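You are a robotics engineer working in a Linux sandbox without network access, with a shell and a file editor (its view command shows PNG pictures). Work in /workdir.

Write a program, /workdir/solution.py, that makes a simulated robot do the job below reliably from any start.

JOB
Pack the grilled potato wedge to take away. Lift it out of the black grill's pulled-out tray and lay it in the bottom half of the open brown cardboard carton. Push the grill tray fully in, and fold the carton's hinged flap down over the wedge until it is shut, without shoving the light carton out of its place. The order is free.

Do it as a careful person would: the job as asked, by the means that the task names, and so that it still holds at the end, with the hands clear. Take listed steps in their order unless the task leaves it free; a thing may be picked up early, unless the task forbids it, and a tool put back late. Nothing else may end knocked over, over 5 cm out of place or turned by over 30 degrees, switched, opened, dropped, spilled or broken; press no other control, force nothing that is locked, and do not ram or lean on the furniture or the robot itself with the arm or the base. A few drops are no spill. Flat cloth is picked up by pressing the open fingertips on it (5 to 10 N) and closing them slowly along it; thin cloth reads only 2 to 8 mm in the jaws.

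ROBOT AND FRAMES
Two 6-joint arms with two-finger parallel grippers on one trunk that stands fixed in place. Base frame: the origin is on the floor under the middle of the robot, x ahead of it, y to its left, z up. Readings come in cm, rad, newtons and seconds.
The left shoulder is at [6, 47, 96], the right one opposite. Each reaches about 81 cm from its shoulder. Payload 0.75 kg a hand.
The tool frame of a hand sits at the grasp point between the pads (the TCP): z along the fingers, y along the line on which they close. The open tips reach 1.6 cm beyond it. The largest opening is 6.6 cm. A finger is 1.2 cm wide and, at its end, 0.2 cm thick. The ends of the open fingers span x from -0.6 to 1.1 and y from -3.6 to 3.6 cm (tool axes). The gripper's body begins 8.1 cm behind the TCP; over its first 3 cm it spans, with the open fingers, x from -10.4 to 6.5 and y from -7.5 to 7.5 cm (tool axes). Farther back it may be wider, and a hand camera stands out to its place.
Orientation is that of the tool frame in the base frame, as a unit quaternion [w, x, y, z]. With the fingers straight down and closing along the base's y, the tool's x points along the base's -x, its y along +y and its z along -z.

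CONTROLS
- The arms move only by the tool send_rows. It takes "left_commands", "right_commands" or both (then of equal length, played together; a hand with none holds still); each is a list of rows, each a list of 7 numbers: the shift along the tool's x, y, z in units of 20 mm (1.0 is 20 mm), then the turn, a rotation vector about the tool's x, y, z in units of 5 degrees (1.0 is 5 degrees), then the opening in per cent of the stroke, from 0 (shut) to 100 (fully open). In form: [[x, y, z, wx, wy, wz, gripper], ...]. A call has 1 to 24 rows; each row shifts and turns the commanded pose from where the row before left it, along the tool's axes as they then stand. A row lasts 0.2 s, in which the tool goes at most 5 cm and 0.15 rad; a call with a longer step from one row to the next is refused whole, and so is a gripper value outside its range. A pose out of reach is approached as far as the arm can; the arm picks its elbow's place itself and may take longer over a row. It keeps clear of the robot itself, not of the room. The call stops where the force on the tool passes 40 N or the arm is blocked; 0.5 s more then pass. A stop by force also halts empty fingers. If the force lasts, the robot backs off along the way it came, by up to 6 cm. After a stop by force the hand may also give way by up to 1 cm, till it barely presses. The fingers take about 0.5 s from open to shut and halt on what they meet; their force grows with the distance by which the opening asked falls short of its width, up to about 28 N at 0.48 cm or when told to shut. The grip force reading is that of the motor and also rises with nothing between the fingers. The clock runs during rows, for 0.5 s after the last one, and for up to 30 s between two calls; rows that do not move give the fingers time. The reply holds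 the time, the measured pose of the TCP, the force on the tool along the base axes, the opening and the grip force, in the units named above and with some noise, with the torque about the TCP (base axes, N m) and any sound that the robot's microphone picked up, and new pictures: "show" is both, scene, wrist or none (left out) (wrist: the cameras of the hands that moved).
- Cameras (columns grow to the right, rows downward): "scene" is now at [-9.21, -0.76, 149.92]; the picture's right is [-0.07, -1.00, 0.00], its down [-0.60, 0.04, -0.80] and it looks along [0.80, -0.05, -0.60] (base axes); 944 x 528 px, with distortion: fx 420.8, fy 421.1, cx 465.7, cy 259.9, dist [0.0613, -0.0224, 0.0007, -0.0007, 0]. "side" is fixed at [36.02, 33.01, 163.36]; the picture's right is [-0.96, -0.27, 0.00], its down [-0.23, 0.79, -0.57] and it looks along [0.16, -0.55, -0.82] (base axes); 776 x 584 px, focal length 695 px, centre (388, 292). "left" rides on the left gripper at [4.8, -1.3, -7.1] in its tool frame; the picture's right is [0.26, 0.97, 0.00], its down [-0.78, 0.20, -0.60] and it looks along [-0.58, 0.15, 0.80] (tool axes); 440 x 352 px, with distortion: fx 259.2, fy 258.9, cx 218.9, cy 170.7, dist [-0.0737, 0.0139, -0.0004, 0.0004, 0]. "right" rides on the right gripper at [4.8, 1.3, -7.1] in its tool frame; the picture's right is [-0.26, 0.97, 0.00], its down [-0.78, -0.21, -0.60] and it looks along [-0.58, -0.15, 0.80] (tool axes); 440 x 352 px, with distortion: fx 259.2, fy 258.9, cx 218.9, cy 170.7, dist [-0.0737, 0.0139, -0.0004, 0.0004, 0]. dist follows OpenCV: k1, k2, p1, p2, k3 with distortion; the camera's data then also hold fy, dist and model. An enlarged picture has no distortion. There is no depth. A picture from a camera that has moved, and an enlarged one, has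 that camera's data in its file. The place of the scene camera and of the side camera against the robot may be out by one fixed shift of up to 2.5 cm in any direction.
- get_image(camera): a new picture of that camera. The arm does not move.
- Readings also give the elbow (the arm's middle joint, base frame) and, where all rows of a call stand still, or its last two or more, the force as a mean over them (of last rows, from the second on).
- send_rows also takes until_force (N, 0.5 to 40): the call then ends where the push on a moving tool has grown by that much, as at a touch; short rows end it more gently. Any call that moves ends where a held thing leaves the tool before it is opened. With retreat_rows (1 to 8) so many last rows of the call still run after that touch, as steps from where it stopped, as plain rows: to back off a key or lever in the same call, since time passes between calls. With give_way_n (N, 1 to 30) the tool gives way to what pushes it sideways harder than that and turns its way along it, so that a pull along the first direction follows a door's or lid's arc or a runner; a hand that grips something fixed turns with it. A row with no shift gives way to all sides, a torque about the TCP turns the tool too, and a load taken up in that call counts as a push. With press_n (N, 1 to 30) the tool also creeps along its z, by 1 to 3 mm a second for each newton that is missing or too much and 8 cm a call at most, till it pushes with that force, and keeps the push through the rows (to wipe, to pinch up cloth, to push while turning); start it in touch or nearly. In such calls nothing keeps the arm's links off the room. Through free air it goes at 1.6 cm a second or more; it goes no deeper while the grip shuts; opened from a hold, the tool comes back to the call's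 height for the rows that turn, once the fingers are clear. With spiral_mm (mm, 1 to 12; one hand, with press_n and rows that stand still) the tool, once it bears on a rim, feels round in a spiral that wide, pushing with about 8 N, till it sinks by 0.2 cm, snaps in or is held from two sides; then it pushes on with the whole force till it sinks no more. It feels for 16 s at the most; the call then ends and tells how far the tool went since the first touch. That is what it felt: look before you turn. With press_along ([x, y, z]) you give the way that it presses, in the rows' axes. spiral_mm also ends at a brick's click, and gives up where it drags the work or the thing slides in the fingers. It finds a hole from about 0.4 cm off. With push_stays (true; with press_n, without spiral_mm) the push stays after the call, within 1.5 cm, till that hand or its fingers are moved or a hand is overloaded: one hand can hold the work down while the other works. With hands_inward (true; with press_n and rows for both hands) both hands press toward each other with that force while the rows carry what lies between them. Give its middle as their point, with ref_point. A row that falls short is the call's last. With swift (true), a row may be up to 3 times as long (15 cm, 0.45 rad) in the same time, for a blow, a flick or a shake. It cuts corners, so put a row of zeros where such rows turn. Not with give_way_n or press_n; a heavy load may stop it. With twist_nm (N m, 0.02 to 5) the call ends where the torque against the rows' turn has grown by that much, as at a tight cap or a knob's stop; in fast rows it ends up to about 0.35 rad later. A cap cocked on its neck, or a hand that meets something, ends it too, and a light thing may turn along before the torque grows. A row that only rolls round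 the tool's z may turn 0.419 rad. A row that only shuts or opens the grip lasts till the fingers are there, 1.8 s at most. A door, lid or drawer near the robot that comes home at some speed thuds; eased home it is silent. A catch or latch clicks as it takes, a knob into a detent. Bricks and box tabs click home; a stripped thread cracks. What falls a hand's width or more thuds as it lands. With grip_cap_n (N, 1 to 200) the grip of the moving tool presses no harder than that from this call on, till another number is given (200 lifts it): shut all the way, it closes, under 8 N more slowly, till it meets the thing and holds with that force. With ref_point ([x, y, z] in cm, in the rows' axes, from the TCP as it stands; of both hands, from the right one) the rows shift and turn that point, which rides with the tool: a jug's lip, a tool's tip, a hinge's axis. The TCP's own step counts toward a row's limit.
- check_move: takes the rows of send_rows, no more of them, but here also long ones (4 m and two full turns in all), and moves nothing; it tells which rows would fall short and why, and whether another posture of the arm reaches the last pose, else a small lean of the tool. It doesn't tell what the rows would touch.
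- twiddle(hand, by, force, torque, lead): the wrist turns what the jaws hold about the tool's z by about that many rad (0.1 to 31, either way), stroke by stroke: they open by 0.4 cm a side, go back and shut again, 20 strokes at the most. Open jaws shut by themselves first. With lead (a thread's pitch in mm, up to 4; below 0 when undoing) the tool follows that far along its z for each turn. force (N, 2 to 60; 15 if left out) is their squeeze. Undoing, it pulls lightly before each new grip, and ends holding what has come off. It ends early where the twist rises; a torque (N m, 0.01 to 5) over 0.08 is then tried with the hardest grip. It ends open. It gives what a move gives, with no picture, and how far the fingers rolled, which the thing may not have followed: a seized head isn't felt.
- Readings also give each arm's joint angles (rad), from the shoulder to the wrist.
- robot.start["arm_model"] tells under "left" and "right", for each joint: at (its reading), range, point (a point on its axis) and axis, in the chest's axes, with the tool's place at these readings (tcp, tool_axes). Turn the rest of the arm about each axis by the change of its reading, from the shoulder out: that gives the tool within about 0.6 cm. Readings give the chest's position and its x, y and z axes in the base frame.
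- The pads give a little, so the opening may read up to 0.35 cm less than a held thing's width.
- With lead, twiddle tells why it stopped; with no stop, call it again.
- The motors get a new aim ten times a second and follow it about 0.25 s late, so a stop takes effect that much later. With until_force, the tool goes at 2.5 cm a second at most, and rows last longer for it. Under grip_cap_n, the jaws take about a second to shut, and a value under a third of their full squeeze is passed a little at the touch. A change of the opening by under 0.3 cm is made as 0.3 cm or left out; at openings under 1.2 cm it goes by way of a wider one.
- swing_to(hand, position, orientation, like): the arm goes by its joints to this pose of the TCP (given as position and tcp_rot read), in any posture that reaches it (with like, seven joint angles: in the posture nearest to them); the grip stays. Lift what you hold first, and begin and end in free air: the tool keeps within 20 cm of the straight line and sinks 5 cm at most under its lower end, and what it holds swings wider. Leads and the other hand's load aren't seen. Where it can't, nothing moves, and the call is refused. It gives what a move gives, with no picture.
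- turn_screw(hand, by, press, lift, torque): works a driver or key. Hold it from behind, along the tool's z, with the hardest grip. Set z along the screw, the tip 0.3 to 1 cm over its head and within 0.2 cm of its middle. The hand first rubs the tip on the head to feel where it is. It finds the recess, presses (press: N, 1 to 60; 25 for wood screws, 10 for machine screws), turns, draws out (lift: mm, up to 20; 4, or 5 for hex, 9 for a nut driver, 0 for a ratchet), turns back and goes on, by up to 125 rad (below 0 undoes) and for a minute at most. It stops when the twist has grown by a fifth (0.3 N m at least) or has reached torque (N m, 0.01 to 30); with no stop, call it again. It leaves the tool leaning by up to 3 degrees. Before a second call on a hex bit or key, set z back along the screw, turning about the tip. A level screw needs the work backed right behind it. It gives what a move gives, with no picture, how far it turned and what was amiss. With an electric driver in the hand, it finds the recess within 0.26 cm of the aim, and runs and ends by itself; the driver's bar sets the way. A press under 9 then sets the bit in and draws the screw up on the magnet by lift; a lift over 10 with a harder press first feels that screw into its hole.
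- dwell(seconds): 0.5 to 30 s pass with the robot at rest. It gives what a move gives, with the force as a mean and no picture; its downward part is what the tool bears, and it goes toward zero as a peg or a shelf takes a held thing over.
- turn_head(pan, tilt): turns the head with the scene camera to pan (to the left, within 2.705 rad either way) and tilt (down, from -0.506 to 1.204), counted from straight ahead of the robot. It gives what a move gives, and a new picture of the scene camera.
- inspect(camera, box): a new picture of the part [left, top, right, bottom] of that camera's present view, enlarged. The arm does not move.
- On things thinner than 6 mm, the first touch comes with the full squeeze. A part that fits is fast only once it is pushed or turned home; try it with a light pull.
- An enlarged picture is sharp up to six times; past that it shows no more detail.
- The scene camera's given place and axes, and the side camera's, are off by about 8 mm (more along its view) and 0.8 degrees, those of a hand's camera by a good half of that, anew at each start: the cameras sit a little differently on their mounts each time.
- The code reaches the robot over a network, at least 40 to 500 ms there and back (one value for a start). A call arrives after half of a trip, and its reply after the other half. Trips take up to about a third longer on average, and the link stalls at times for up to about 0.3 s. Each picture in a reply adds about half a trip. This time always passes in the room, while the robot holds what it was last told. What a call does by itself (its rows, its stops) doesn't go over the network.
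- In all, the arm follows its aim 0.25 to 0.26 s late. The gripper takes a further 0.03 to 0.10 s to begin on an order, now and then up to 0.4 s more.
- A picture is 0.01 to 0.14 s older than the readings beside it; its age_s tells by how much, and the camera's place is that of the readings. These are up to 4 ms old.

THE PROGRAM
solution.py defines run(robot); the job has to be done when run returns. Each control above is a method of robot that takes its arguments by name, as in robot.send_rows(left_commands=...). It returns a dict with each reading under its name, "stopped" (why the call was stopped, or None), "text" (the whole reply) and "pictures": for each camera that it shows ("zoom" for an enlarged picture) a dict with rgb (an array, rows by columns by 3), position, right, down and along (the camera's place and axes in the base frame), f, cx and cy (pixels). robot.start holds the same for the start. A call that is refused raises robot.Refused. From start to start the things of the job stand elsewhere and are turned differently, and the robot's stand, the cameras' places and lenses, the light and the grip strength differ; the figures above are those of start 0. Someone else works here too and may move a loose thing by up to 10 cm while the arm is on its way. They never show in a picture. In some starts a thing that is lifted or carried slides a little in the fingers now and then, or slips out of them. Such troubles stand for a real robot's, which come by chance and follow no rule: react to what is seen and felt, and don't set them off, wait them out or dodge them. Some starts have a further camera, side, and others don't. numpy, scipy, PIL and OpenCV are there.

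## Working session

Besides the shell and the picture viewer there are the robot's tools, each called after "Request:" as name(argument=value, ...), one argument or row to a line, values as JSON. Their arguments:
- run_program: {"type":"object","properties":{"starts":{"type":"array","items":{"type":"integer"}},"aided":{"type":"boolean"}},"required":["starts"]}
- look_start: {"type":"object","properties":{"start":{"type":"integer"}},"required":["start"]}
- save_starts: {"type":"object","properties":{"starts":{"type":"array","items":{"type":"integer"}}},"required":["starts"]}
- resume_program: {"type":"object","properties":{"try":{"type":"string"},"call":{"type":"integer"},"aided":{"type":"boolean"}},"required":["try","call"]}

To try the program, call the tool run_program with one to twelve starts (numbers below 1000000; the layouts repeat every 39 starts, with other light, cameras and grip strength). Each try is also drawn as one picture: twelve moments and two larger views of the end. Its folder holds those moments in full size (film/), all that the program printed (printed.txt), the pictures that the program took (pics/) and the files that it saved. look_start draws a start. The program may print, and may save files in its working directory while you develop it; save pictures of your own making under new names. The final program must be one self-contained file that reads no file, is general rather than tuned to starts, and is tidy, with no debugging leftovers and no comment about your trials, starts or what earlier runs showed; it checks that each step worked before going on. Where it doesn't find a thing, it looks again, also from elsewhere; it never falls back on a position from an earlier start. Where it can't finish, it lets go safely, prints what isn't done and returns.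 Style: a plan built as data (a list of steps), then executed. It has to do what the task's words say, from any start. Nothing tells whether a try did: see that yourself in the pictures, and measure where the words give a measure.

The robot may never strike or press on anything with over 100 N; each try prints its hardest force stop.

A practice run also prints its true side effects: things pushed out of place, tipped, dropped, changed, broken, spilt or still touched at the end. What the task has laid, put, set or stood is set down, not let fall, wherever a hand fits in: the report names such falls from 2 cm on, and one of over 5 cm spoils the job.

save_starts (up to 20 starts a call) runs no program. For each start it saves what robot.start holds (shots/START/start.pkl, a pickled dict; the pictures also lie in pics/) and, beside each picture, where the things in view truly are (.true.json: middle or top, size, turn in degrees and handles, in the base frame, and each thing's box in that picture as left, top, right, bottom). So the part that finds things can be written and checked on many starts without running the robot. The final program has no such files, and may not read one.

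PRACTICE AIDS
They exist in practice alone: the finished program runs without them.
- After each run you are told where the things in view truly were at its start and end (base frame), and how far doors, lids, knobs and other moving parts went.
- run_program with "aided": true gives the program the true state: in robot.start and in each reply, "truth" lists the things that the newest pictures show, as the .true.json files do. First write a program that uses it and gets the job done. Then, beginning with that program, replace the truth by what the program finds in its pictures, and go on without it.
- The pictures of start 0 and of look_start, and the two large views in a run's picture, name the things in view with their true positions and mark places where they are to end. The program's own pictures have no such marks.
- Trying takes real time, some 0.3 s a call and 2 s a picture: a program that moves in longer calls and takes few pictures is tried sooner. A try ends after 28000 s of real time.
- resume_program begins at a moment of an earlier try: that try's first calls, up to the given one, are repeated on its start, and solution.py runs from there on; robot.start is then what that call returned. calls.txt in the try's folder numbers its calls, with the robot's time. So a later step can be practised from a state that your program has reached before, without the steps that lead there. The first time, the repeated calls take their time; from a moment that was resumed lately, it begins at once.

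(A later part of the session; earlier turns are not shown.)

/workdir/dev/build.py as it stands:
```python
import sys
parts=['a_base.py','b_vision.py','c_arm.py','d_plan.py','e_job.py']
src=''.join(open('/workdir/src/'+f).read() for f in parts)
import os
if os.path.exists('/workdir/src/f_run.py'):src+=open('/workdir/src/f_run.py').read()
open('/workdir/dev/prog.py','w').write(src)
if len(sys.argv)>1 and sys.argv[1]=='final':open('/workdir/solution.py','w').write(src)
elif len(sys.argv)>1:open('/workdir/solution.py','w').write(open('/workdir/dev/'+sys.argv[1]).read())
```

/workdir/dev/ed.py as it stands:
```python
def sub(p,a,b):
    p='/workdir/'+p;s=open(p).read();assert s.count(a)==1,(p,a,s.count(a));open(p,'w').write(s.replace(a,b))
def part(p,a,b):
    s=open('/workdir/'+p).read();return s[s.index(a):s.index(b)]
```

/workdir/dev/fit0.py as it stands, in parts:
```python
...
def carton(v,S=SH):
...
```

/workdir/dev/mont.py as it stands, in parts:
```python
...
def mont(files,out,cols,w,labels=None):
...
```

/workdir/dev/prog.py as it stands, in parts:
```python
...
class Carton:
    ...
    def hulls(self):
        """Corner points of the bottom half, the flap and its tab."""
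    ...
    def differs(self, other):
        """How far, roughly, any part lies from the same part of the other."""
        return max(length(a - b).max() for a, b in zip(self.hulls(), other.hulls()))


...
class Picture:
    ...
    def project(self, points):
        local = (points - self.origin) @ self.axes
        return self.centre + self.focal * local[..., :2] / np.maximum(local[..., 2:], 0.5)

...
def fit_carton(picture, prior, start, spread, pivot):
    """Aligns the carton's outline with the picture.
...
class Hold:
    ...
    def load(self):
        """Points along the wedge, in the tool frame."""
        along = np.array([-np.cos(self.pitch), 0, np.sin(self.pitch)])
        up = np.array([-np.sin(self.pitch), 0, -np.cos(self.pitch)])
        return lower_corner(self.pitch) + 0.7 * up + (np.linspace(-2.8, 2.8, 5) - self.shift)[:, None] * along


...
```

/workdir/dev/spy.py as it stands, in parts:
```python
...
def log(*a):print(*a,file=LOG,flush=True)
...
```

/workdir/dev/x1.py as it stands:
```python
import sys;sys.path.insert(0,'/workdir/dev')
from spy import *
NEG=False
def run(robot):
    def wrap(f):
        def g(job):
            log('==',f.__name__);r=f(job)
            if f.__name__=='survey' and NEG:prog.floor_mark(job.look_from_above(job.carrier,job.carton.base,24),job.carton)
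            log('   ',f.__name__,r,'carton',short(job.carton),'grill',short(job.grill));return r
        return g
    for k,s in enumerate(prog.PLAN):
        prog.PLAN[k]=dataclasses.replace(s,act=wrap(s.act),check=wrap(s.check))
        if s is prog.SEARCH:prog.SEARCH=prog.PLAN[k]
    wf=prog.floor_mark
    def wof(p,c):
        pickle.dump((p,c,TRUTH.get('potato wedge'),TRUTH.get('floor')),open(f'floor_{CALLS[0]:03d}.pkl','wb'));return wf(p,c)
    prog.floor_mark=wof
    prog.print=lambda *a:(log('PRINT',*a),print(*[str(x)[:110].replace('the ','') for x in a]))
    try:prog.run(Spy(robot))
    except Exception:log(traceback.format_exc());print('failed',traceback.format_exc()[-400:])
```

Request:
run_program(
  starts=[59,60,61,62,63,64,65,66,67,39,46,49],
)

```text
start 59: the program ran to its end; ended at 424 s after 288 calls; force stops 0; side effects: none; picture: runs/038_start59/film.png
truly, at the start (base frame, cm): potato wedge middle [38.8, -21.5, 82.7], turned -18.0 degrees; burger box top [34.1, -2.7, 80.2], turned 37.0 degrees; grill tray middle [35.2, -35.2, 82.2], slid to 17.0 (shut 0.0, open 19.0); burger box lid middle [27.3, 6.3, 89.0], turned to 110.2 degrees (shut 0.0, open 165.0); burger box middle [34.1, -2.7, 81.8], turned 37.0 degrees; white cheese piece middle [33.0, 20.0, 81.5], turned -90.0 degrees; party grill middle [56.5, -34.0, 84.6], turned -86.0 degrees; pail lid middle [60.8, 13.4, 95.9], turned -90.0 degrees; waffle iron lid middle [58.2, -3.5, 86.5], turned to -0.0 degrees (shut 0.0, open 84.0); waffle iron middle [57.8, -3.5, 83.0], turned -90.0 degrees; olive tongs arm middle [59.7, 18.5, 88.8], turned to -0.0 degrees (shut 0.0, open 7.0); olives pail middle [61.0, 16.8, 87.5], turned -28.0 degrees; olive tongs middle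 [61.6, 20.4, 90.7], turned -85.0 degrees
truly, at the end (base frame, cm): potato wedge middle [35.1, -4.3, 81.1], turned 31.0 degrees; burger box top [34.3, -2.8, 80.2], turned 37.0 degrees; grill tray middle [52.2, -34.1, 82.2], slid to 0.0 (shut 0.0, open 19.0); burger box lid middle [34.3, -2.9, 86.2], turned to -0.0 degrees (shut 0.0, open 165.0); mince toast middle [38.0, 77.0, 97.8], turned -20.0 degrees; glass plate middle [38.0, 77.0, 96.7], turned -90.0 degrees; baking tray middle [48.5, 77.5, 96.2], turned 0.0 degrees; white cheese piece middle [33.0, 20.0, 81.5], turned -90.0 degrees; party grill middle [56.5, -34.0, 84.6], turned -86.0 degrees; olive tongs middle [61.6, 20.4, 90.7], turned -85.0 degrees; tongs middle [57.2, 77.9, 97.5], turned -20.0 degrees; food box middle [57.8, 78.5, 98.9], turned 0.0 degrees; olive tongs arm middle [59.7, 18.5, 88.8], turned to -0.0 degrees (shut 0.0, open 7.0); pail lid middle [60.8, 13.4, 95.9], turned -90.0 degrees
truly, parts that move: grill tray slides from 0 (shut) to 190 (open) mm: 170 at the start, -0 to 170 on the way, 0 at the end; burger box lid turns from 0 (shut) to 165 (open) degrees: 110.2 at the start, -0 to 110.5 on the way, -0 at the end; waffle iron lid turns from 0 (shut) to 84 (open) degrees: -0 at the start, -0 to -0 on the way, -0 at the end; olive tongs arm turns from 0 (shut) to 7 (open) degrees: -0 at the start, -0 to -0 on the way, -0 at the end; grill switch turns from -26 (shut) to 26 (open) degrees: -26 at the start, -26 to -26 on the way, -26 at the end
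lay the wedge in the carton: the right arm was stopped: stopped in row 9 (right hand): the held thing left the tool; the commanded pose is now the measured one
find the wedge and make room round it: the right arm was stopped: stopped in row 5 (right hand): the held thing left the tool; the commanded pose is now the measured one
Done: the wedge is in the carton, the tray is in and the flap is shut.

start 60: the program ran to its end; ended at 276 s after 197 calls; force stops 0; side effects: none; picture: runs/038_start60/film.png
truly, at the start (base frame, cm): potato wedge middle [45.4, -23.5, 82.7], turned -33.0 degrees; burger box top [37.2, -3.4, 80.2], turned 63.0 degrees; grill tray middle [40.2, -35.2, 82.2], slid to 17.0 (shut 0.0, open 19.0); burger box lid middle [27.1, 1.7, 89.0], turned to 110.2 degrees (shut 0.0, open 165.0); baking tray middle [53.5, 77.5, 96.2], turned 0.0 degrees; white cheese piece middle [38.0, 20.0, 81.5], turned -90.0 degrees; tongs middle [62.2, 77.9, 97.5], turned -20.0 degrees; food box middle [62.8, 78.5, 98.9], turned 0.0 degrees; olive tongs middle [66.6, 20.4, 90.7], turned -85.0 degrees; olive tongs arm middle [64.7, 18.5, 88.8], turned to -0.0 degrees (shut 0.0, open 7.0); tongs arm middle [64.2, 79.5, 97.4], turned to -0.0 degrees (shut 0.0, open 15.0); pail handle middle [32.4, 76.5, 75.2], turned to -0.0 degrees (shut 0.0, open 234.0); pail lid middle [30.0, 83.0, 81.7], turned 80.0 degrees; pail lid middle [65.8, 13.4, 95.9], turned -90.0 degrees; olives pail middle [66.0, 16.8, 87.5], turned -28.0 degrees; party grill middle [61.5, -34.0, 84.6], turned -86.0 degrees
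truly, at the end (base frame, cm): potato wedge middle [36.1, -2.5, 81.1], turned -117.0 degrees; burger box top [37.5, -3.4, 80.2], turned 64.0 degrees; grill tray middle [57.2, -34.1, 82.2], slid to 0.0 (shut 0.0, open 19.0); burger box lid middle [37.5, -3.4, 86.2], turned to -0.0 degrees (shut 0.0, open 165.0); mince toast middle [43.0, 77.0, 97.8], turned -20.0 degrees; glass plate middle [43.0, 77.0, 96.7], turned -90.0 degrees; white cheese piece middle [38.0, 20.0, 81.5], turned -90.0 degrees; baking tray middle [53.5, 77.5, 96.2], turned 0.0 degrees
truly, parts that move: grill tray slides from 0 (shut) to 190 (open) mm: 170 at the start, -0 to 170 on the way, 0 at the end; burger box lid turns from 0 (shut) to 165 (open) degrees: 110.2 at the start, -0 to 110.5 on the way, -0 at the end; olive tongs arm turns from 0 (shut) to 7 (open) degrees: -0 at the start, -0 to -0 on the way, -0 at the end; tongs arm turns from 0 (shut) to 15 (open) degrees: -0 at the start, -0 to -0 on the way, -0 at the end; pail handle turns from 0 (shut) to 234 (open) degrees: -0 at the start, -0 to -0 on the way, -0 at the end; waffle iron lid turns from 0 (shut) to 84 (open) degrees: -0 at the start, -0 to -0 on the way, -0 at the end
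lay the wedge in the carton: the right arm was stopped: stopped in row 4 (right hand): the held thing left the tool; the commanded pose is now the measured one
Done: the wedge is in the carton, the tray is in and the flap is shut.

start 61: the program ran to its end; ended at 212 s after 159 calls; force stops 0; side effects: none; picture: runs/038_start61/film.png
truly, at the start (base frame, cm): potato wedge middle [37.0, -37.1, 82.7], turned -107.0 degrees; burger box top [29.3, -6.3, 80.2], turned -99.0 degrees; grill tray middle [35.2, -35.2, 82.2], slid to 17.0 (shut 0.0, open 19.0); burger box lid middle [40.4, -8.1, 89.0], turned to 110.2 degrees (shut 0.0, open 165.0); party grill middle [56.5, -34.0, 84.6], turned -86.0 degrees; glass plate middle [38.0, 77.0, 96.7], turned -90.0 degrees; baking tray middle [48.5, 77.5, 96.2], turned 0.0 degrees; tongs middle [57.1, 77.9, 97.5], turned -20.0 degrees; food box middle [57.8, 78.5, 98.9], turned 0.0 degrees; olive tongs middle [61.6, 20.4, 90.7], turned -85.0 degrees; white cheese piece middle [33.0, 20.0, 81.5], turned -90.0 degrees; tongs arm middle [59.1, 79.6, 97.4], turned to -0.0 degrees (shut 0.0, open 15.0); olive tongs arm middle [59.7, 18.5, 88.8], turned to -0.0 degrees (shut 0.0, open 7.0); pail lid middle [60.8, 13.4, 95.9], turned -90.0 degrees; olives pail middle [61.0, 16.8, 87.5], turned -28.0 degrees; pail handle middle [27.4, 76.5, 75.2], turned to -0.0 degrees (shut 0.0, open 234.0)
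truly, at the end (base frame, cm): potato wedge middle [27.8, -6.2, 81.1], turned -106.0 degrees; burger box top [29.4, -6.5, 80.2], turned -99.0 degrees; grill tray middle [52.2, -34.0, 82.2], slid to 0.0 (shut 0.0, open 19.0); burger box lid middle [29.4, -6.5, 86.2], turned to -0.0 degrees (shut 0.0, open 165.0); mince toast middle [38.0, 77.0, 97.8], turned -20.0 degrees; glass plate middle [38.0, 77.0, 96.7], turned -90.0 degrees; baking tray middle [48.5, 77.5, 96.2], turned 0.0 degrees; white cheese piece middle [33.0, 20.0, 81.5], turned -90.0 degrees; party grill middle [56.5, -34.0, 84.6], turned -86.0 degrees; olive tongs middle [61.6, 20.4, 90.7], turned -85.0 degrees; tongs middle [57.1, 77.9, 97.5], turned -20.0 degrees; olive tongs arm middle [59.7, 18.5, 88.8], turned to -0.0 degrees (shut 0.0, open 7.0); pail lid middle [60.8, 13.4, 95.9], turned -90.0 degrees; food box middle [57.8, 78.5, 98.9], turned 0.0 degrees
truly, parts that move: grill tray slides from 0 (shut) to 190 (open) mm: 170 at the start, -0 to 170.6 on the way, 0 at the end; burger box lid turns from 0 (shut) to 165 (open) degrees: 110.2 at the start, -0 to 110.4 on the way, -0 at the end; tongs arm turns from 0 (shut) to 15 (open) degrees: -0 at the start, -0 to -0 on the way, -0 at the end; olive tongs arm turns from 0 (shut) to 7 (open) degrees: -0 at the start, -0 to -0 on the way, -0 at the end; pail handle turns from 0 (shut) to 234 (open) degrees: -0 at the start, -0 to -0 on the way, -0 at the end; waffle iron lid turns from 0 (shut) to 84 (open) degrees: -0 at the start, -0 to -0 on the way, -0 at the end
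Done: the wedge is in the carton, the tray is in and the flap is shut.

start 62: the program ran to its end; ended at 206 s after 146 calls; force stops 0; side effects: none; picture: runs/038_start62/film.png
truly, at the start (base frame, cm): potato wedge middle [44.0, -34.3, 82.7], turned 154.0 degrees; burger box top [40.3, 1.8, 80.2], turned 125.0 degrees; grill tray middle [40.2, -35.2, 82.2], slid to 17.0 (shut 0.0, open 19.0); burger box lid middle [31.1, -4.7, 89.0], turned to 110.2 degrees (shut 0.0, open 165.0); burger box middle [40.3, 1.8, 81.8], turned 125.0 degrees; white cheese piece middle [38.0, 20.0, 81.5], turned -90.0 degrees; party grill middle [61.5, -34.0, 84.6], turned -86.0 degrees; pail lid middle [65.8, 13.4, 95.9], turned -90.0 degrees; waffle iron lid middle [63.2, -3.5, 86.5], turned to -0.0 degrees (shut 0.0, open 84.0); olive tongs arm middle [64.7, 18.5, 88.8], turned to -0.0 degrees (shut 0.0, open 7.0); waffle iron middle [62.8, -3.5, 83.0], turned -90.0 degrees; olive tongs middle [66.6, 20.4, 90.7], turned -85.0 degrees; olives pail middle [66.0, 16.8, 87.5], turned -28.0 degrees
truly, at the end (base frame, cm): potato wedge middle [41.5, 3.3, 81.1], turned 135.0 degrees; burger box top [40.5, 2.0, 80.2], turned 125.0 degrees; grill tray middle [57.2, -34.0, 82.2], slid to 0.0 (shut 0.0, open 19.0); burger box lid middle [40.5, 2.0, 86.2], turned to -0.0 degrees (shut 0.0, open 165.0); white cheese piece middle [38.0, 20.0, 81.5], turned -90.0 degrees; baking tray middle [53.5, 77.5, 96.2], turned 0.0 degrees; party grill middle [61.5, -34.0, 84.6], turned -86.0 degrees; grill switch middle [67.0, -54.7, 84.5], turned to -26.0 degrees (shut -26.0, open 26.0); roast peppers jar middle [62.2, 74.0, 136.6], turned -20.0 degrees
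truly, parts that move: grill tray slides from 0 (shut) to 190 (open) mm: 170 at the start, -0 to 170 on the way, 0 at the end; burger box lid turns from 0 (shut) to 165 (open) degrees: 110.2 at the start, 0 to 110.6 on the way, -0 at the end; waffle iron lid turns from 0 (shut) to 84 (open) degrees: -0 at the start, -0 to -0 on the way, -0 at the end; olive tongs arm turns from 0 (shut) to 7 (open) degrees: -0 at the start, -0 to -0 on the way, -0 at the end; grill switch turns from -26 (shut) to 26 (open) degrees: -26 at the start, -26 to -26 on the way, -26 at the end
fold the flap shut: the carton is no longer where it was seen
fold the flap shut: the carton is no longer where it was seen
Done: the wedge is in the carton, the tray is in and the flap is shut.

start 63: the program ran to its end; ended at 233 s after 163 calls; force stops 0; side effects: none; picture: runs/038_start63/film.png
truly, at the start (base frame, cm): potato wedge middle [36.9, -36.2, 82.7], turned 123.0 degrees; burger box top [34.0, -5.3, 80.2], turned -27.0 degrees; grill tray middle [40.2, -35.2, 82.2], slid to 17.0 (shut 0.0, open 19.0); burger box lid middle [39.1, 4.8, 89.0], turned to 110.3 degrees (shut 0.0, open 165.0); mince toast middle [43.0, 77.0, 97.8], turned -20.0 degrees; glass plate middle [43.0, 77.0, 96.7], turned -90.0 degrees; party grill middle [61.5, -34.0, 84.6], turned -86.0 degrees; baking tray middle [53.5, 77.5, 96.2], turned 0.0 degrees; white cheese piece middle [38.0, 20.0, 81.5], turned -90.0 degrees; tongs middle [62.1, 77.9, 97.5], turned -20.0 degrees; food box middle [62.8, 78.5, 98.9], turned 0.0 degrees; olive tongs middle [66.6, 20.4, 90.7], turned -85.0 degrees; tongs arm middle [64.1, 79.6, 97.4], turned to -0.0 degrees (shut 0.0, open 15.0);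 olive tongs arm middle [64.7, 18.5, 88.8], turned to -0.0 degrees (shut 0.0, open 7.0); burger box middle [34.0, -5.3, 81.8], turned -27.0 degrees; pail lid middle [65.8, 13.4, 95.9], turned -90.0 degrees
truly, at the end (base frame, cm): potato wedge middle [34.3, -4.9, 81.1], turned 121.0 degrees; burger box top [33.8, -5.5, 80.2], turned -27.0 degrees; grill tray middle [57.2, -34.0, 82.2], slid to 0.0 (shut 0.0, open 19.0); burger box lid middle [33.8, -5.6, 86.2], turned to -0.0 degrees (shut 0.0, open 165.0); mince toast middle [43.0, 77.0, 97.8], turned -20.0 degrees; glass plate middle [43.0, 77.0, 96.7], turned -90.0 degrees; white cheese piece middle [38.0, 20.0, 81.5], turned -90.0 degrees; baking tray middle [53.5, 77.5, 96.2], turned 0.0 degrees
truly, parts that move: grill tray slides from 0 (shut) to 190 (open) mm: 170 at the start, 0 to 170 on the way, 0 at the end; burger box lid turns from 0 (shut) to 165 (open) degrees: 110.3 at the start, -0 to 116.6 on the way, -0 at the end; tongs arm turns from 0 (shut) to 15 (open) degrees: -0 at the start, -0 to -0 on the way, -0 at the end; olive tongs arm turns from 0 (shut) to 7 (open) degrees: -0 at the start, -0 to -0 on the way, -0 at the end; pail handle turns from 0 (shut) to 234 (open) degrees: -0 at the start, -0 to -0 on the way, -0 at the end; grill switch turns from -26 (shut) to 26 (open) degrees: -26 at the start, -26 to -26 on the way, -26 at the end; waffle iron lid turns from 0 (shut) to 84 (open) degrees: -0 at the start, -0 to -0 on the way, -0 at the end
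lay the wedge in the carton: the right arm was stopped: stopped in row 6 (right hand): the held thing left the tool; the commanded pose is now the measured one
lay the wedge in the carton: the right arm was stopped: stopped in row 4 (right hand): the held thing left the tool; the commanded pose is now the measured one
Done: the wedge is in the carton, the tray is in and the flap is shut.

start 64: the program ran to its end; ended at 271 s after 186 calls; force stops 0; side effects: none; picture: runs/038_start64/film.png
truly, at the start (base frame, cm): potato wedge middle [44.3, -22.8, 82.7], turned -146.0 degrees; burger box top [37.6, 8.3, 80.2], turned 7.0 degrees; grill tray middle [40.2, -35.2, 82.2], slid to 17.0 (shut 0.0, open 19.0); burger box lid middle [36.3, 19.5, 89.0], turned to 110.2 degrees (shut 0.0, open 165.0); burger box middle [37.6, 8.3, 81.8], turned 7.0 degrees; white cheese piece middle [38.0, 20.0, 81.5], turned -90.0 degrees; party grill middle [61.5, -34.0, 84.6], turned -86.0 degrees; pail lid middle [65.8, 13.4, 95.9], turned -90.0 degrees; waffle iron lid middle [63.2, -3.5, 86.5], turned to -0.0 degrees (shut 0.0, open 84.0); olive tongs arm middle [64.7, 18.5, 88.8], turned to -0.0 degrees (shut 0.0, open 7.0); waffle iron middle [62.8, -3.5, 83.0], turned -90.0 degrees; olive tongs middle [66.6, 20.4, 90.7], turned -85.0 degrees; olives pail middle [66.0, 16.8, 87.5], turned -28.0 degrees
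truly, at the end (base frame, cm): potato wedge middle [38.0, 8.6, 81.1], turned -176.0 degrees; burger box top [37.7, 8.1, 80.2], turned 7.0 degrees; grill tray middle [57.2, -34.0, 82.2], slid to 0.0 (shut 0.0, open 19.0); burger box lid middle [37.7, 8.1, 86.2], turned to -0.0 degrees (shut 0.0, open 165.0); mince toast middle [43.0, 77.0, 97.8], turned -20.0 degrees; glass plate middle [43.0, 77.0, 96.7], turned -90.0 degrees; white cheese piece middle [38.0, 20.0, 81.5], turned -90.0 degrees; baking tray middle [53.5, 77.5, 96.2], turned 0.0 degrees; party grill middle [61.5, -34.0, 84.6], turned -86.0 degrees
truly, parts that move: grill tray slides from 0 (shut) to 190 (open) mm: 170 at the start, -0 to 170 on the way, 0 at the end; burger box lid turns from 0 (shut) to 165 (open) degrees: 110.2 at the start, -0 to 110.7 on the way, -0 at the end; waffle iron lid turns from 0 (shut) to 84 (open) degrees: -0 at the start, -0 to -0 on the way, -0 at the end; olive tongs arm turns from 0 (shut) to 7 (open) degrees: -0 at the start, -0 to -0 on the way, -0 at the end; grill switch turns from -26 (shut) to 26 (open) degrees: -26 at the start, -26 to -26 on the way, -26 at the end
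lift the wedge out: the right arm was stopped: stopped in row 9 (right hand): the held thing left the tool; the commanded pose is now the measured one
Done: the wedge is in the carton, the tray is in and the flap is shut.

start 65: the program ran to its end; ended at 342 s after 211 calls; force stops 0; side effects: none; picture: runs/038_start65/film.png
truly, at the start (base frame, cm): potato wedge middle [38.7, -35.3, 82.7], turned 70.0 degrees; burger box top [37.5, 7.0, 80.2], turned -82.0 degrees; grill tray middle [40.2, -35.2, 82.2], slid to 17.0 (shut 0.0, open 19.0); burger box lid middle [48.7, 8.7, 89.0], turned to 110.2 degrees (shut 0.0, open 165.0); burger box middle [37.5, 7.0, 81.8], turned -82.0 degrees; white cheese piece middle [38.0, 20.0, 81.5], turned -90.0 degrees; party grill middle [61.5, -34.0, 84.6], turned -86.0 degrees; pail lid middle [65.8, 13.4, 95.9], turned -90.0 degrees; waffle iron lid middle [63.2, -3.5, 86.5], turned to -0.0 degrees (shut 0.0, open 84.0); olive tongs arm middle [64.7, 18.5, 88.8], turned to -0.0 degrees (shut 0.0, open 7.0); waffle iron middle [62.8, -3.5, 83.0], turned -90.0 degrees; olive tongs middle [66.6, 20.4, 90.7], turned -85.0 degrees; olives pail middle [66.0, 16.8, 87.5], turned -28.0 degrees
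truly, at the end (base frame, cm): potato wedge middle [37.9, 7.0, 81.1], turned 101.0 degrees; burger box top [37.6, 6.8, 80.2], turned -82.0 degrees; grill tray middle [57.2, -34.1, 82.2], slid to 0.0 (shut 0.0, open 19.0); burger box lid middle [37.5, 6.8, 86.2], turned to -0.0 degrees (shut 0.0, open 165.0); glass plate middle [43.0, 77.0, 96.7], turned -90.0 degrees; white cheese piece middle [38.0, 20.0, 81.5], turned -90.0 degrees; baking tray middle [53.5, 77.5, 96.2], turned 0.0 degrees
truly, parts that move: grill tray slides from 0 (shut) to 190 (open) mm: 170 at the start, -0 to 170 on the way, 0 at the end; burger box lid turns from 0 (shut) to 165 (open) degrees: 110.2 at the start, -0 to 110.7 on the way, -0 at the end; waffle iron lid turns from 0 (shut) to 84 (open) degrees: -0 at the start, -0 to -0 on the way, -0 at the end; olive tongs arm turns from 0 (shut) to 7 (open) degrees: -0 at the start, -0 to -0 on the way, -0 at the end; grill switch turns from -26 (shut) to 26 (open) degrees: -26 at the start, -26 to -26 on the way, -26 at the end
lift the wedge out: the right arm was stopped: stopped in row 1 (right hand): the held thing left the tool; the commanded pose is now the measured one
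lay the wedge in the carton: the right arm was stopped: stopped in row 1 (right hand): the held thing left the tool; the commanded pose is now the measured one
Done: the wedge is in the carton, the tray is in and the flap is shut.

start 66: the program ran to its end; ended at 191 s after 128 calls; force stops 0; side effects: none; picture: runs/038_start66/film.png
truly, at the start (base frame, cm): potato wedge middle [38.6, -21.2, 82.7], turned -101.0 degrees; burger box top [38.9, 7.6, 80.2], turned -59.0 degrees; grill tray middle [40.2, -35.2, 82.2], slid to 17.0 (shut 0.0, open 19.0); burger box lid middle [48.6, 13.4, 89.0], turned to 110.2 degrees (shut 0.0, open 165.0); burger box middle [38.9, 7.6, 81.8], turned -59.0 degrees; white cheese piece middle [38.0, 20.0, 81.5], turned -90.0 degrees; pail lid middle [65.8, 13.4, 95.9], turned -90.0 degrees; waffle iron lid middle [63.2, -3.5, 86.5], turned to -0.0 degrees (shut 0.0, open 84.0); party grill middle [61.5, -34.0, 84.6], turned -86.0 degrees; olive tongs arm middle [64.7, 18.5, 88.8], turned to -0.0 degrees (shut 0.0, open 7.0); waffle iron middle [62.8, -3.5, 83.0], turned -90.0 degrees; olive tongs middle [66.6, 20.4, 90.7], turned -85.0 degrees; olives pail middle [66.0, 16.8, 87.5], turned -28.0 degrees
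truly, at the end (base frame, cm): potato wedge middle [38.3, 8.6, 81.1], turned -138.0 degrees; burger box top [38.9, 7.5, 80.2], turned -59.0 degrees; grill tray middle [57.2, -34.1, 82.2], slid to 0.0 (shut 0.0, open 19.0); burger box lid middle [38.8, 7.5, 86.2], turned to -0.0 degrees (shut 0.0, open 165.0); mince toast middle [43.0, 77.0, 97.8], turned -20.0 degrees; glass plate middle [43.0, 77.0, 96.7], turned -90.0 degrees; white cheese piece middle [38.0, 20.0, 81.5], turned -90.0 degrees; baking tray middle [53.5, 77.5, 96.2], turned 0.0 degrees
truly, parts that move: grill tray slides from 0 (shut) to 190 (open) mm: 170 at the start, -0 to 170 on the way, 0 at the end; burger box lid turns from 0 (shut) to 165 (open) degrees: 110.2 at the start, -0 to 110.6 on the way, -0 at the end; waffle iron lid turns from 0 (shut) to 84 (open) degrees: -0 at the start, -0 to -0 on the way, -0 at the end; olive tongs arm turns from 0 (shut) to 7 (open) degrees: -0 at the start, -0 to -0 on the way, -0 at the end; grill switch turns from -26 (shut) to 26 (open) degrees: -26 at the start, -26 to -26 on the way, -26 at the end
Done: the wedge is in the carton, the tray is in and the flap is shut.

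start 67: the program ran to its end; ended at 179 s after 128 calls; force stops 0; side effects: none; picture: runs/038_start67/film.png
truly, at the start (base frame, cm): potato wedge middle [44.8, -33.4, 82.7], turned -52.0 degrees; burger box top [41.6, -8.1, 80.2], turned -162.0 degrees; grill tray middle [45.2, -35.2, 82.2], slid to 17.0 (shut 0.0, open 19.0); burger box lid middle [45.1, -18.8, 89.0], turned to 110.2 degrees (shut 0.0, open 165.0); mince toast middle [48.0, 77.0, 97.8], turned -20.0 degrees; glass plate middle [48.0, 77.0, 96.7], turned -90.0 degrees; baking tray middle [58.5, 77.5, 96.2], turned 0.0 degrees; burger box middle [41.6, -8.1, 81.8], turned -162.0 degrees; white cheese piece middle [43.0, 20.0, 81.5], turned -90.0 degrees; tongs middle [67.1, 77.9, 97.5], turned -20.0 degrees; food box middle [67.8, 78.5, 98.9], turned 0.0 degrees; party grill middle [66.5, -34.0, 84.6], turned -86.0 degrees
truly, at the end (base frame, cm): potato wedge middle [41.7, -8.3, 81.1], turned -33.0 degrees; burger box top [41.6, -7.9, 80.2], turned -162.0 degrees; grill tray middle [62.2, -34.0, 82.2], slid to 0.0 (shut 0.0, open 19.0); burger box lid middle [41.6, -7.9, 86.2], turned to -0.0 degrees (shut 0.0, open 165.0); glass plate middle [48.0, 77.0, 96.7], turned -90.0 degrees; white cheese piece middle [43.0, 20.0, 81.5], turned -90.0 degrees
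truly, parts that move: grill tray slides from 0 (shut) to 190 (open) mm: 170 at the start, -0 to 170 on the way, 0 at the end; burger box lid turns from 0 (shut) to 165 (open) degrees: 110.2 at the start, -0 to 110.3 on the way, -0 at the end; waffle iron lid turns from 0 (shut) to 84 (open) degrees: -0 at the start, -0 to -0 on the way, -0 at the end; olive tongs arm turns from 0 (shut) to 7 (open) degrees: -0 at the start, -0 to -0 on the way, -0 at the end
Done: the wedge is in the carton, the tray is in and the flap is shut.

start 39: the program ran to its end; ended at 237 s after 178 calls; force stops 0; side effects: none; picture: runs/038_start39/film.png
truly, at the start (base frame, cm): potato wedge middle [56.2, -23.2, 82.7], turned 135.0 degrees; burger box top [49.1, 3.9, 80.2], turned -72.0 degrees; grill tray middle [50.2, -35.2, 82.2], slid to 17.0 (shut 0.0, open 19.0); burger box lid middle [59.8, 7.5, 89.0], turned to 110.2 degrees (shut 0.0, open 165.0); burger box middle [49.1, 3.9, 81.8], turned -72.0 degrees; white cheese piece middle [48.0, 20.0, 81.5], turned -90.0 degrees; party grill middle [71.5, -34.0, 84.6], turned -86.0 degrees
truly, at the end (base frame, cm): potato wedge middle [49.3, 3.5, 81.1], turned -165.0 degrees; burger box top [49.1, 3.7, 80.2], turned -72.0 degrees; grill tray middle [67.2, -34.0, 82.2], slid to 0.0 (shut 0.0, open 19.0); burger box lid middle [49.0, 3.7, 86.2], turned to -0.0 degrees (shut 0.0, open 165.0); mince toast middle [53.0, 77.0, 97.8], turned -20.0 degrees; glass plate middle [53.0, 77.0, 96.7], turned -90.0 degrees; pizza pan middle [21.0, 79.5, 96.3], turned -50.0 degrees; white cheese piece middle [48.0, 20.0, 81.5], turned -90.0 degrees
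truly, parts that move: grill tray slides from 0 (shut) to 190 (open) mm: 170 at the start, -0 to 170 on the way, 0 at the end; burger box lid turns from 0 (shut) to 165 (open) degrees: 110.2 at the start, -0 to 110.6 on the way, -0 at the end; waffle iron lid turns from 0 (shut) to 84 (open) degrees: -0 at the start, -0 to -0 on the way, -0 at the end; olive tongs arm turns from 0 (shut) to 7 (open) degrees: -0 at the start, -0 to -0 on the way, -0 at the end
lift the wedge out: the wedge lies otherwise than it first seemed
Done: the wedge is in the carton, the tray is in and the flap is shut.

start 46: the program ran to its end; ended at 178 s after 139 calls; force stops 0; side effects: none; picture: runs/038_start46/film.png
truly, at the start (base frame, cm): potato wedge middle [35.8, -20.8, 82.7], turned -135.0 degrees; burger box top [30.4, -6.2, 80.2], turned 19.0 degrees; grill tray middle [35.2, -35.2, 82.2], slid to 17.0 (shut 0.0, open 19.0); burger box lid middle [26.7, 4.4, 89.0], turned to 110.2 degrees (shut 0.0, open 165.0); mince toast middle [38.0, 77.0, 97.8], turned -20.0 degrees; glass plate middle [38.0, 77.0, 96.7], turned -90.0 degrees; party grill middle [56.5, -34.0, 84.6], turned -86.0 degrees; baking tray middle [48.5, 77.5, 96.2], turned 0.0 degrees; tongs middle [57.1, 77.9, 97.5], turned -20.0 degrees; food box middle [57.8, 78.5, 98.9], turned 0.0 degrees; olive tongs middle [61.6, 20.4, 90.7], turned -85.0 degrees; tongs arm middle [59.1, 79.6, 97.4], turned to -0.0 degrees (shut 0.0, open 15.0); white cheese piece middle [33.0, 20.0, 81.5], turned -90.0 degrees; burger box middle [30.4, -6.2, 81.8], turned 19.0 degrees; olive tongs arm middle [59.7, 18.5, 88.8], turned to -0.0 degrees (shut 0.0, open 7.0); pail lid middle [60.8,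 13.4, 95.9], turned -90.0 degrees
truly, at the end (base frame, cm): potato wedge middle [30.8, -6.3, 81.1], turned -180.0 degrees; burger box top [30.7, -6.5, 80.2], turned 20.0 degrees; grill tray middle [52.2, -34.0, 82.2], slid to 0.0 (shut 0.0, open 19.0); burger box lid middle [30.7, -6.6, 86.2], turned to -0.0 degrees (shut 0.0, open 165.0); mince toast middle [38.0, 77.0, 97.8], turned -20.0 degrees; glass plate middle [38.0, 77.0, 96.7], turned -90.0 degrees; party grill middle [56.5, -34.0, 84.6], turned -86.0 degrees; baking tray middle [48.5, 77.5, 96.2], turned 0.0 degrees; white cheese piece middle [33.0, 20.0, 81.5], turned -90.0 degrees; olive tongs middle [61.6, 20.4, 90.7], turned -85.0 degrees; tongs middle [57.1, 77.9, 97.5], turned -20.0 degrees; olive tongs arm middle [59.7, 18.5, 88.8], turned to -0.0 degrees (shut 0.0, open 7.0); pail lid middle [60.8, 13.4, 95.9], turned -90.0 degrees
truly, parts that move: grill tray slides from 0 (shut) to 190 (open) mm: 170 at the start, -0 to 170.7 on the way, 0 at the end; burger box lid turns from 0 (shut) to 165 (open) degrees: 110.2 at the start, -0 to 111.3 on the way, -0 at the end; tongs arm turns from 0 (shut) to 15 (open) degrees: -0 at the start, -0 to -0 on the way, -0 at the end; olive tongs arm turns from 0 (shut) to 7 (open) degrees: -0 at the start, -0 to -0 on the way, -0 at the end; grill switch turns from -26 (shut) to 26 (open) degrees: -26 at the start, -26 to -26 on the way, -26 at the end; waffle iron lid turns from 0 (shut) to 84 (open) degrees: -0 at the start, -0 to -0 on the way, -0 at the end
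Done: the wedge is in the carton, the tray is in and the flap is shut.

start 49: the program ran to its end; ended at 223 s after 132 calls; force stops 0; side effects: none; picture: runs/038_start49/film.png
truly, at the start (base frame, cm): potato wedge middle [37.8, -24.9, 82.7], turned 143.0 degrees; burger box top [28.1, -9.0, 80.2], turned 16.0 degrees; grill tray middle [35.2, -35.2, 82.2], slid to 17.0 (shut 0.0, open 19.0); burger box lid middle [25.0, 1.8, 89.0], turned to 110.2 degrees (shut 0.0, open 165.0); mince toast middle [38.0, 77.0, 97.8], turned -20.0 degrees; glass plate middle [38.0, 77.0, 96.7], turned -90.0 degrees; baking tray middle [48.5, 77.5, 96.2], turned 0.0 degrees; party grill middle [56.5, -34.0, 84.6], turned -86.0 degrees; tongs middle [57.1, 77.9, 97.5], turned -20.0 degrees; food box middle [57.8, 78.5, 98.9], turned 0.0 degrees; olive tongs middle [61.6, 20.4, 90.7], turned -85.0 degrees; tongs arm middle [59.1, 79.6, 97.4], turned to -0.0 degrees (shut 0.0, open 15.0); white cheese piece middle [33.0, 20.0, 81.5], turned -90.0 degrees; olive tongs arm middle [59.7, 18.5, 88.8], turned to -0.0 degrees (shut 0.0, open 7.0); pail lid middle [60.8, 13.4, 95.9], turned -90.0 degrees
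truly, at the end (base frame, cm): potato wedge middle [28.5, -9.6, 81.1], turned 151.0 degrees; burger box top [28.5, -9.1, 80.2], turned 17.0 degrees; grill tray middle [52.2, -34.0, 82.2], slid to 0.0 (shut 0.0, open 19.0); burger box lid middle [28.5, -9.1, 86.2], turned to -0.0 degrees (shut 0.0, open 165.0); mince toast middle [38.0, 77.0, 97.8], turned -20.0 degrees; glass plate middle [38.0, 77.0, 96.7], turned -90.0 degrees; baking tray middle [48.5, 77.5, 96.2], turned 0.0 degrees; white cheese piece middle [33.0, 20.0, 81.5], turned -90.0 degrees; party grill middle [56.5, -34.0, 84.6], turned -86.0 degrees; roast peppers jar middle [57.2, 74.0, 136.6], turned -20.0 degrees; olive tongs middle [61.6, 20.4, 90.7], turned -85.0 degrees; tongs middle [57.1, 77.9, 97.5], turned -20.0 degrees; olive tongs arm middle [59.7, 18.5, 88.8], turned to -0.0 degrees (shut 0.0, open 7.0); pail lid middle [60.8, 13.4, 95.9], turned -90.0 degrees
truly, parts that move: grill tray slides from 0 (shut) to 190 (open) mm: 170 at the start, -0 to 170 on the way, 0 at the end; burger box lid turns from 0 (shut) to 165 (open) degrees: 110.2 at the start, -0 to 110.7 on the way, -0 at the end; tongs arm turns from 0 (shut) to 15 (open) degrees: -0 at the start, -0 to -0 on the way, -0 at the end; olive tongs arm turns from 0 (shut) to 7 (open) degrees: -0 at the start, -0 to -0 on the way, -0 at the end; waffle iron lid turns from 0 (shut) to 84 (open) degrees: -0 at the start, -0 to -0 on the way, -0 at the end
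Done: the wedge is in the carton, the tray is in and the flap is shut.
```

```bash
cd /workdir && cp solution.py dev/final_v31.py; cp -r src src_v31; grep -n -E "inspect|turn_head" runs/038_start62/calls.txt | tail -14 | cut -c1-150; ls runs/038_start62/pics | grep -v json | tail -16; cat dev/mont.py
```

```text
100:100 135.5 s inspect
101:101 135.8 s inspect
108:108 149.5 s inspect
109:109 149.9 s inspect
110:110 151.3 s turn_head
111:111 151.5 s inspect
117:117 163.9 s inspect
118:118 164.2 s inspect
119:119 165.6 s turn_head
120:120 165.8 s inspect
123:123 175.2 s inspect
144:144 204.3 s inspect
145:145 205.6 s turn_head
146:146 206.1 s inspect
085_right.png
119_scene.png
120_zoom.png
121_zoom.png
129_zoom.png
130_zoom.png
131_scene.png
132_zoom.png
139_zoom.png
140_zoom.png
141_scene.png
142_zoom.png
146_zoom.png
169_zoom.png
170_scene.png
171_zoom.png
import sys
from PIL import Image, ImageDraw
def mont(files,out,cols,w,labels=None):
    ims=[Image.open(f).convert('RGB') if isinstance(f,str) else f for f in files]
    h=int(w*ims[0].height/ims[0].width)
    rows=(len(ims)+cols-1)//cols
    M=Image.new('RGB',(cols*w,rows*h))
    for i,im in enumerate(ims):
        im=im.resize((w,h),Image.LANCZOS)
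        ImageDraw.Draw(im).text((3,3),labels[i] if labels else str(files[i])[-40:],fill=(255,255,0))
        M.paste(im,((i%cols)*w,(i//cols)*h))
    M.save(out)
if __name__=='__main__':
    mont(sys.argv[4:],sys.argv[1],int(sys.argv[2]),int(sys.argv[3]))
```

```bash
cd /workdir/runs/038_start62/pics && python3 /workdir/dev/mont.py /workdir/dev/m1.png 3 440 121_zoom.png 129_zoom.png 132_zoom.png 139_zoom.png 142_zoom.png 146_zoom.png
```

```text
(no output)
```

View /workdir/dev/m1.png

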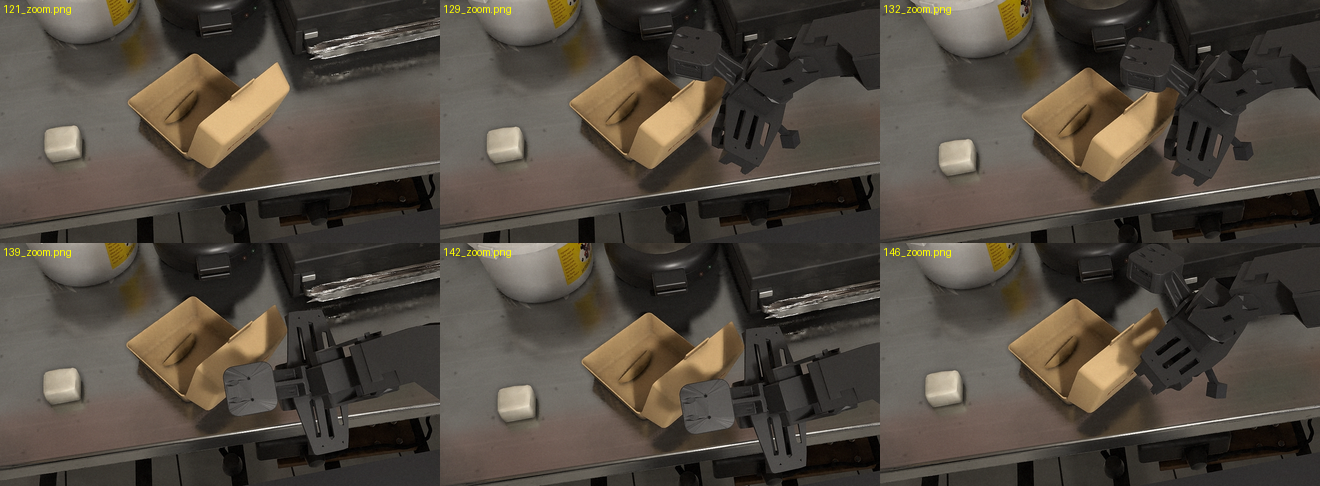

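```bash
cd /workdir && python3 - <<'E'
import sys;sys.path.insert(0,'dev')
from ed import *
sub('dev/x1.py',"    prog.floor_mark=wof\n","""    prog.floor_mark=wof
    ff=prog.fit_carton
    def fc(p,c,start,spread,pivot):
        r=ff(p,c,start,spread,pivot)
        if list(spread[:3])==[1,1,0.1]:
            log('> stays',round(r.overlap,2),round(r.matched,2),round(r.carton.differs(c),2))
            if r.overlap<0.86 or r.carton.differs(c)>0.7:pickle.dump((p,c),open(f'stay_{CALLS[0]:03d}.pkl','wb'))
        return r
    prog.fit_carton=fc
""")
E
python3 dev/build.py x1.py
```

```text
(no output)
```

Request:
run_program(
  starts=[62,63],
  aided=true,
)

```text
start 62: the program ran to its end; ended at 206 s after 150 calls; force stops 0; side effects: none; picture: runs/039_start62/film.png
truly, at the start (base frame, cm): potato wedge middle [44.0, -34.3, 82.7], turned 154.0 degrees; burger box top [40.3, 1.8, 80.2], turned 125.0 degrees; grill tray middle [40.2, -35.2, 82.2], slid to 17.0 (shut 0.0, open 19.0); burger box lid middle [31.1, -4.7, 89.0], turned to 110.2 degrees (shut 0.0, open 165.0); burger box middle [40.3, 1.8, 81.8], turned 125.0 degrees; white cheese piece middle [38.0, 20.0, 81.5], turned -90.0 degrees; party grill middle [61.5, -34.0, 84.6], turned -86.0 degrees; pail lid middle [65.8, 13.4, 95.9], turned -90.0 degrees; waffle iron lid middle [63.2, -3.5, 86.5], turned to -0.0 degrees (shut 0.0, open 84.0); olive tongs arm middle [64.7, 18.5, 88.8], turned to -0.0 degrees (shut 0.0, open 7.0); waffle iron middle [62.8, -3.5, 83.0], turned -90.0 degrees; olive tongs middle [66.6, 20.4, 90.7], turned -85.0 degrees; olives pail middle [66.0, 16.8, 87.5], turned -28.0 degrees
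truly, at the end (base frame, cm): potato wedge middle [41.6, 2.9, 81.1], turned 134.0 degrees; burger box top [40.6, 2.0, 80.2], turned 125.0 degrees; grill tray middle [57.2, -34.0, 82.2], slid to 0.0 (shut 0.0, open 19.0); burger box lid middle [40.6, 2.1, 86.2], turned to -0.0 degrees (shut 0.0, open 165.0); white cheese piece middle [38.0, 20.0, 81.5], turned -90.0 degrees; baking tray middle [53.5, 77.5, 96.2], turned 0.0 degrees; party grill middle [61.5, -34.0, 84.6], turned -86.0 degrees; grill switch middle [67.0, -54.7, 84.5], turned to -26.0 degrees (shut -26.0, open 26.0); roast peppers jar middle [62.2, 74.0, 136.6], turned -20.0 degrees
truly, parts that move: grill tray slides from 0 (shut) to 190 (open) mm: 170 at the start, -0 to 170 on the way, 0 at the end; burger box lid turns from 0 (shut) to 165 (open) degrees: 110.2 at the start, -0 to 111 on the way, -0 at the end; waffle iron lid turns from 0 (shut) to 84 (open) degrees: -0 at the start, -0 to -0 on the way, -0 at the end; olive tongs arm turns from 0 (shut) to 7 (open) degrees: -0 at the start, -0 to -0 on the way, -0 at the end; grill switch turns from -26 (shut) to 26 (open) degrees: -26 at the start, -26 to -26 on the way, -26 at the end
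fold flap shut: carton is no longer where it was seen
fold flap shut: carton is no longer where it was seen
Done: wedge is in carton, tray is in and flap is shut.

start 63: the program ran to its end; ended at 187 s after 134 calls; force stops 0; side effects: none; picture: runs/039_start63/film.png
truly, at the start (base frame, cm): potato wedge middle [36.9, -36.2, 82.7], turned 123.0 degrees; burger box top [34.0, -5.3, 80.2], turned -27.0 degrees; grill tray middle [40.2, -35.2, 82.2], slid to 17.0 (shut 0.0, open 19.0); burger box lid middle [39.1, 4.8, 89.0], turned to 110.3 degrees (shut 0.0, open 165.0); mince toast middle [43.0, 77.0, 97.8], turned -20.0 degrees; glass plate middle [43.0, 77.0, 96.7], turned -90.0 degrees; party grill middle [61.5, -34.0, 84.6], turned -86.0 degrees; baking tray middle [53.5, 77.5, 96.2], turned 0.0 degrees; white cheese piece middle [38.0, 20.0, 81.5], turned -90.0 degrees; tongs middle [62.1, 77.9, 97.5], turned -20.0 degrees; food box middle [62.8, 78.5, 98.9], turned 0.0 degrees; olive tongs middle [66.6, 20.4, 90.7], turned -85.0 degrees; tongs arm middle [64.1, 79.6, 97.4], turned to -0.0 degrees (shut 0.0, open 15.0); olive tongs arm middle [64.7, 18.5, 88.8], turned to -0.0 degrees (shut 0.0, open 7.0); burger box middle [34.0, -5.3, 81.8], turned -27.0 degrees; pail lid middle [65.8, 13.4, 95.9], turned -90.0 degrees
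truly, at the end (base frame, cm): potato wedge middle [34.5, -5.6, 81.1], turned 108.0 degrees; burger box top [33.9, -5.5, 80.2], turned -26.0 degrees; grill tray middle [57.2, -34.0, 82.2], slid to 0.0 (shut 0.0, open 19.0); burger box lid middle [33.9, -5.5, 86.2], turned to -0.0 degrees (shut 0.0, open 165.0); mince toast middle [43.0, 77.0, 97.8], turned -20.0 degrees; glass plate middle [43.0, 77.0, 96.7], turned -90.0 degrees; white cheese piece middle [38.0, 20.0, 81.5], turned -90.0 degrees; baking tray middle [53.5, 77.5, 96.2], turned 0.0 degrees
truly, parts that move: grill tray slides from 0 (shut) to 190 (open) mm: 170 at the start, -0 to 170 on the way, 0 at the end; burger box lid turns from 0 (shut) to 165 (open) degrees: 110.3 at the start, -0 to 111.8 on the way, -0 at the end; tongs arm turns from 0 (shut) to 15 (open) degrees: -0 at the start, -0 to -0 on the way, -0 at the end; olive tongs arm turns from 0 (shut) to 7 (open) degrees: -0 at the start, -0 to -0 on the way, -0 at the end; pail handle turns from 0 (shut) to 234 (open) degrees: -0 at the start, -0 to -0 on the way, -0 at the end; grill switch turns from -26 (shut) to 26 (open) degrees: -26 at the start, -26 to -26 on the way, -26 at the end; waffle iron lid turns from 0 (shut) to 84 (open) degrees: -0 at the start, -0 to -0 on the way, -0 at the end
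Done: wedge is in carton, tray is in and flap is shut.
```

```bash
cd /workdir && grep -h "> stays" runs/039_start62/log.txt | tr '\n' ';'; echo; grep -h "> stays" runs/039_start63/log.txt | tr '\n' ';'; echo; ls runs/039_start6*/stay*; grep -B2 -A1 "lid.now=11[01].[5-9]" runs/039_start63/log.txt | cut -c1-200 | head -20; python3 - <<'E'
import sys,pickle,glob;sys.path.insert(0,'dev')
from prog import *
from PIL import Image
from mont import mont
ims=[]
for f in sorted(glob.glob('runs/039_start62/stay*'))[:3]:
    p,c=pickle.load(open(f,'rb'))
    fit=fit_carton(p,c,np.zeros(8),[1,1,.1,.1,.2]+[1e-4]*3,p.origin)
    im=p.rgb.copy();im[p.hidden]=im[p.hidden]//2+np.uint8([0,0,100])
    for cc,col in((c,(0,255,0)),(fit.carton,(255,0,0))):
        for h in cc.hulls():cv2.polylines(im,[cv2.convexHull(p.project(h).round().astype(np.int32))],True,col,1)
    h,w=im.shape[:2];ims.append(Image.fromarray(im[h//8:-h//8,w//4:-w//6]))
mont(ims,'dev/m1.png',3,480,['']*3)
E
```

```text
> stays 0.94 0.65 0.09;> stays 0.93 0.87 0.09;> stays 0.93 0.89 0.01;> stays 0.94 0.66 0.25;> stays 0.94 0.63 0.36;> stays 0.93 0.88 0.51;> stays 0.94 0.56 1.54;> stays 0.94 0.58 1.53;> stays 0.97 0.67 1.46;> stays 0.97 0.66 1.46;> stays 0.96 0.73 0.38;> stays 0.93 0.75 0.42;
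> stays 0.94 0.54 0.17;> stays 0.94 0.62 0.07;> stays 0.94 0.77 0.2;> stays 0.93 0.49 0.13;> stays 0.94 0.53 0.24;> stays 0.94 0.77 0.03;> stays 0.96 0.62 0.12;> stays 0.94 0.75 0.09;> stays 0.96 0.84 0.53;
runs/039_start62/stay_112.pkl
runs/039_start62/stay_113.pkl
runs/039_start62/stay_119.pkl
runs/039_start62/stay_120.pkl
> feel 0.76 [0.0s]
  #57 76.1 r n2 [34.46 -6.15 82.27] F [-3. -6. -1.] w 3.16 0.1   wedge.centre=[34.5, -5.5, 81.1] floor.top=[33.9, -5.4, 80.2] x lid.now=111.2
  #58 77.3 r n3 [34.53 -6.28 83.91] F [-2. -3. -8.] w 3.16 0.1   floor.yaw=-26.0 x lid.now=111.8
  #59 78.1 r n1 [34.48 -6.15 84.18] F [11. 17. -3.] w 3.16 0.0  
```

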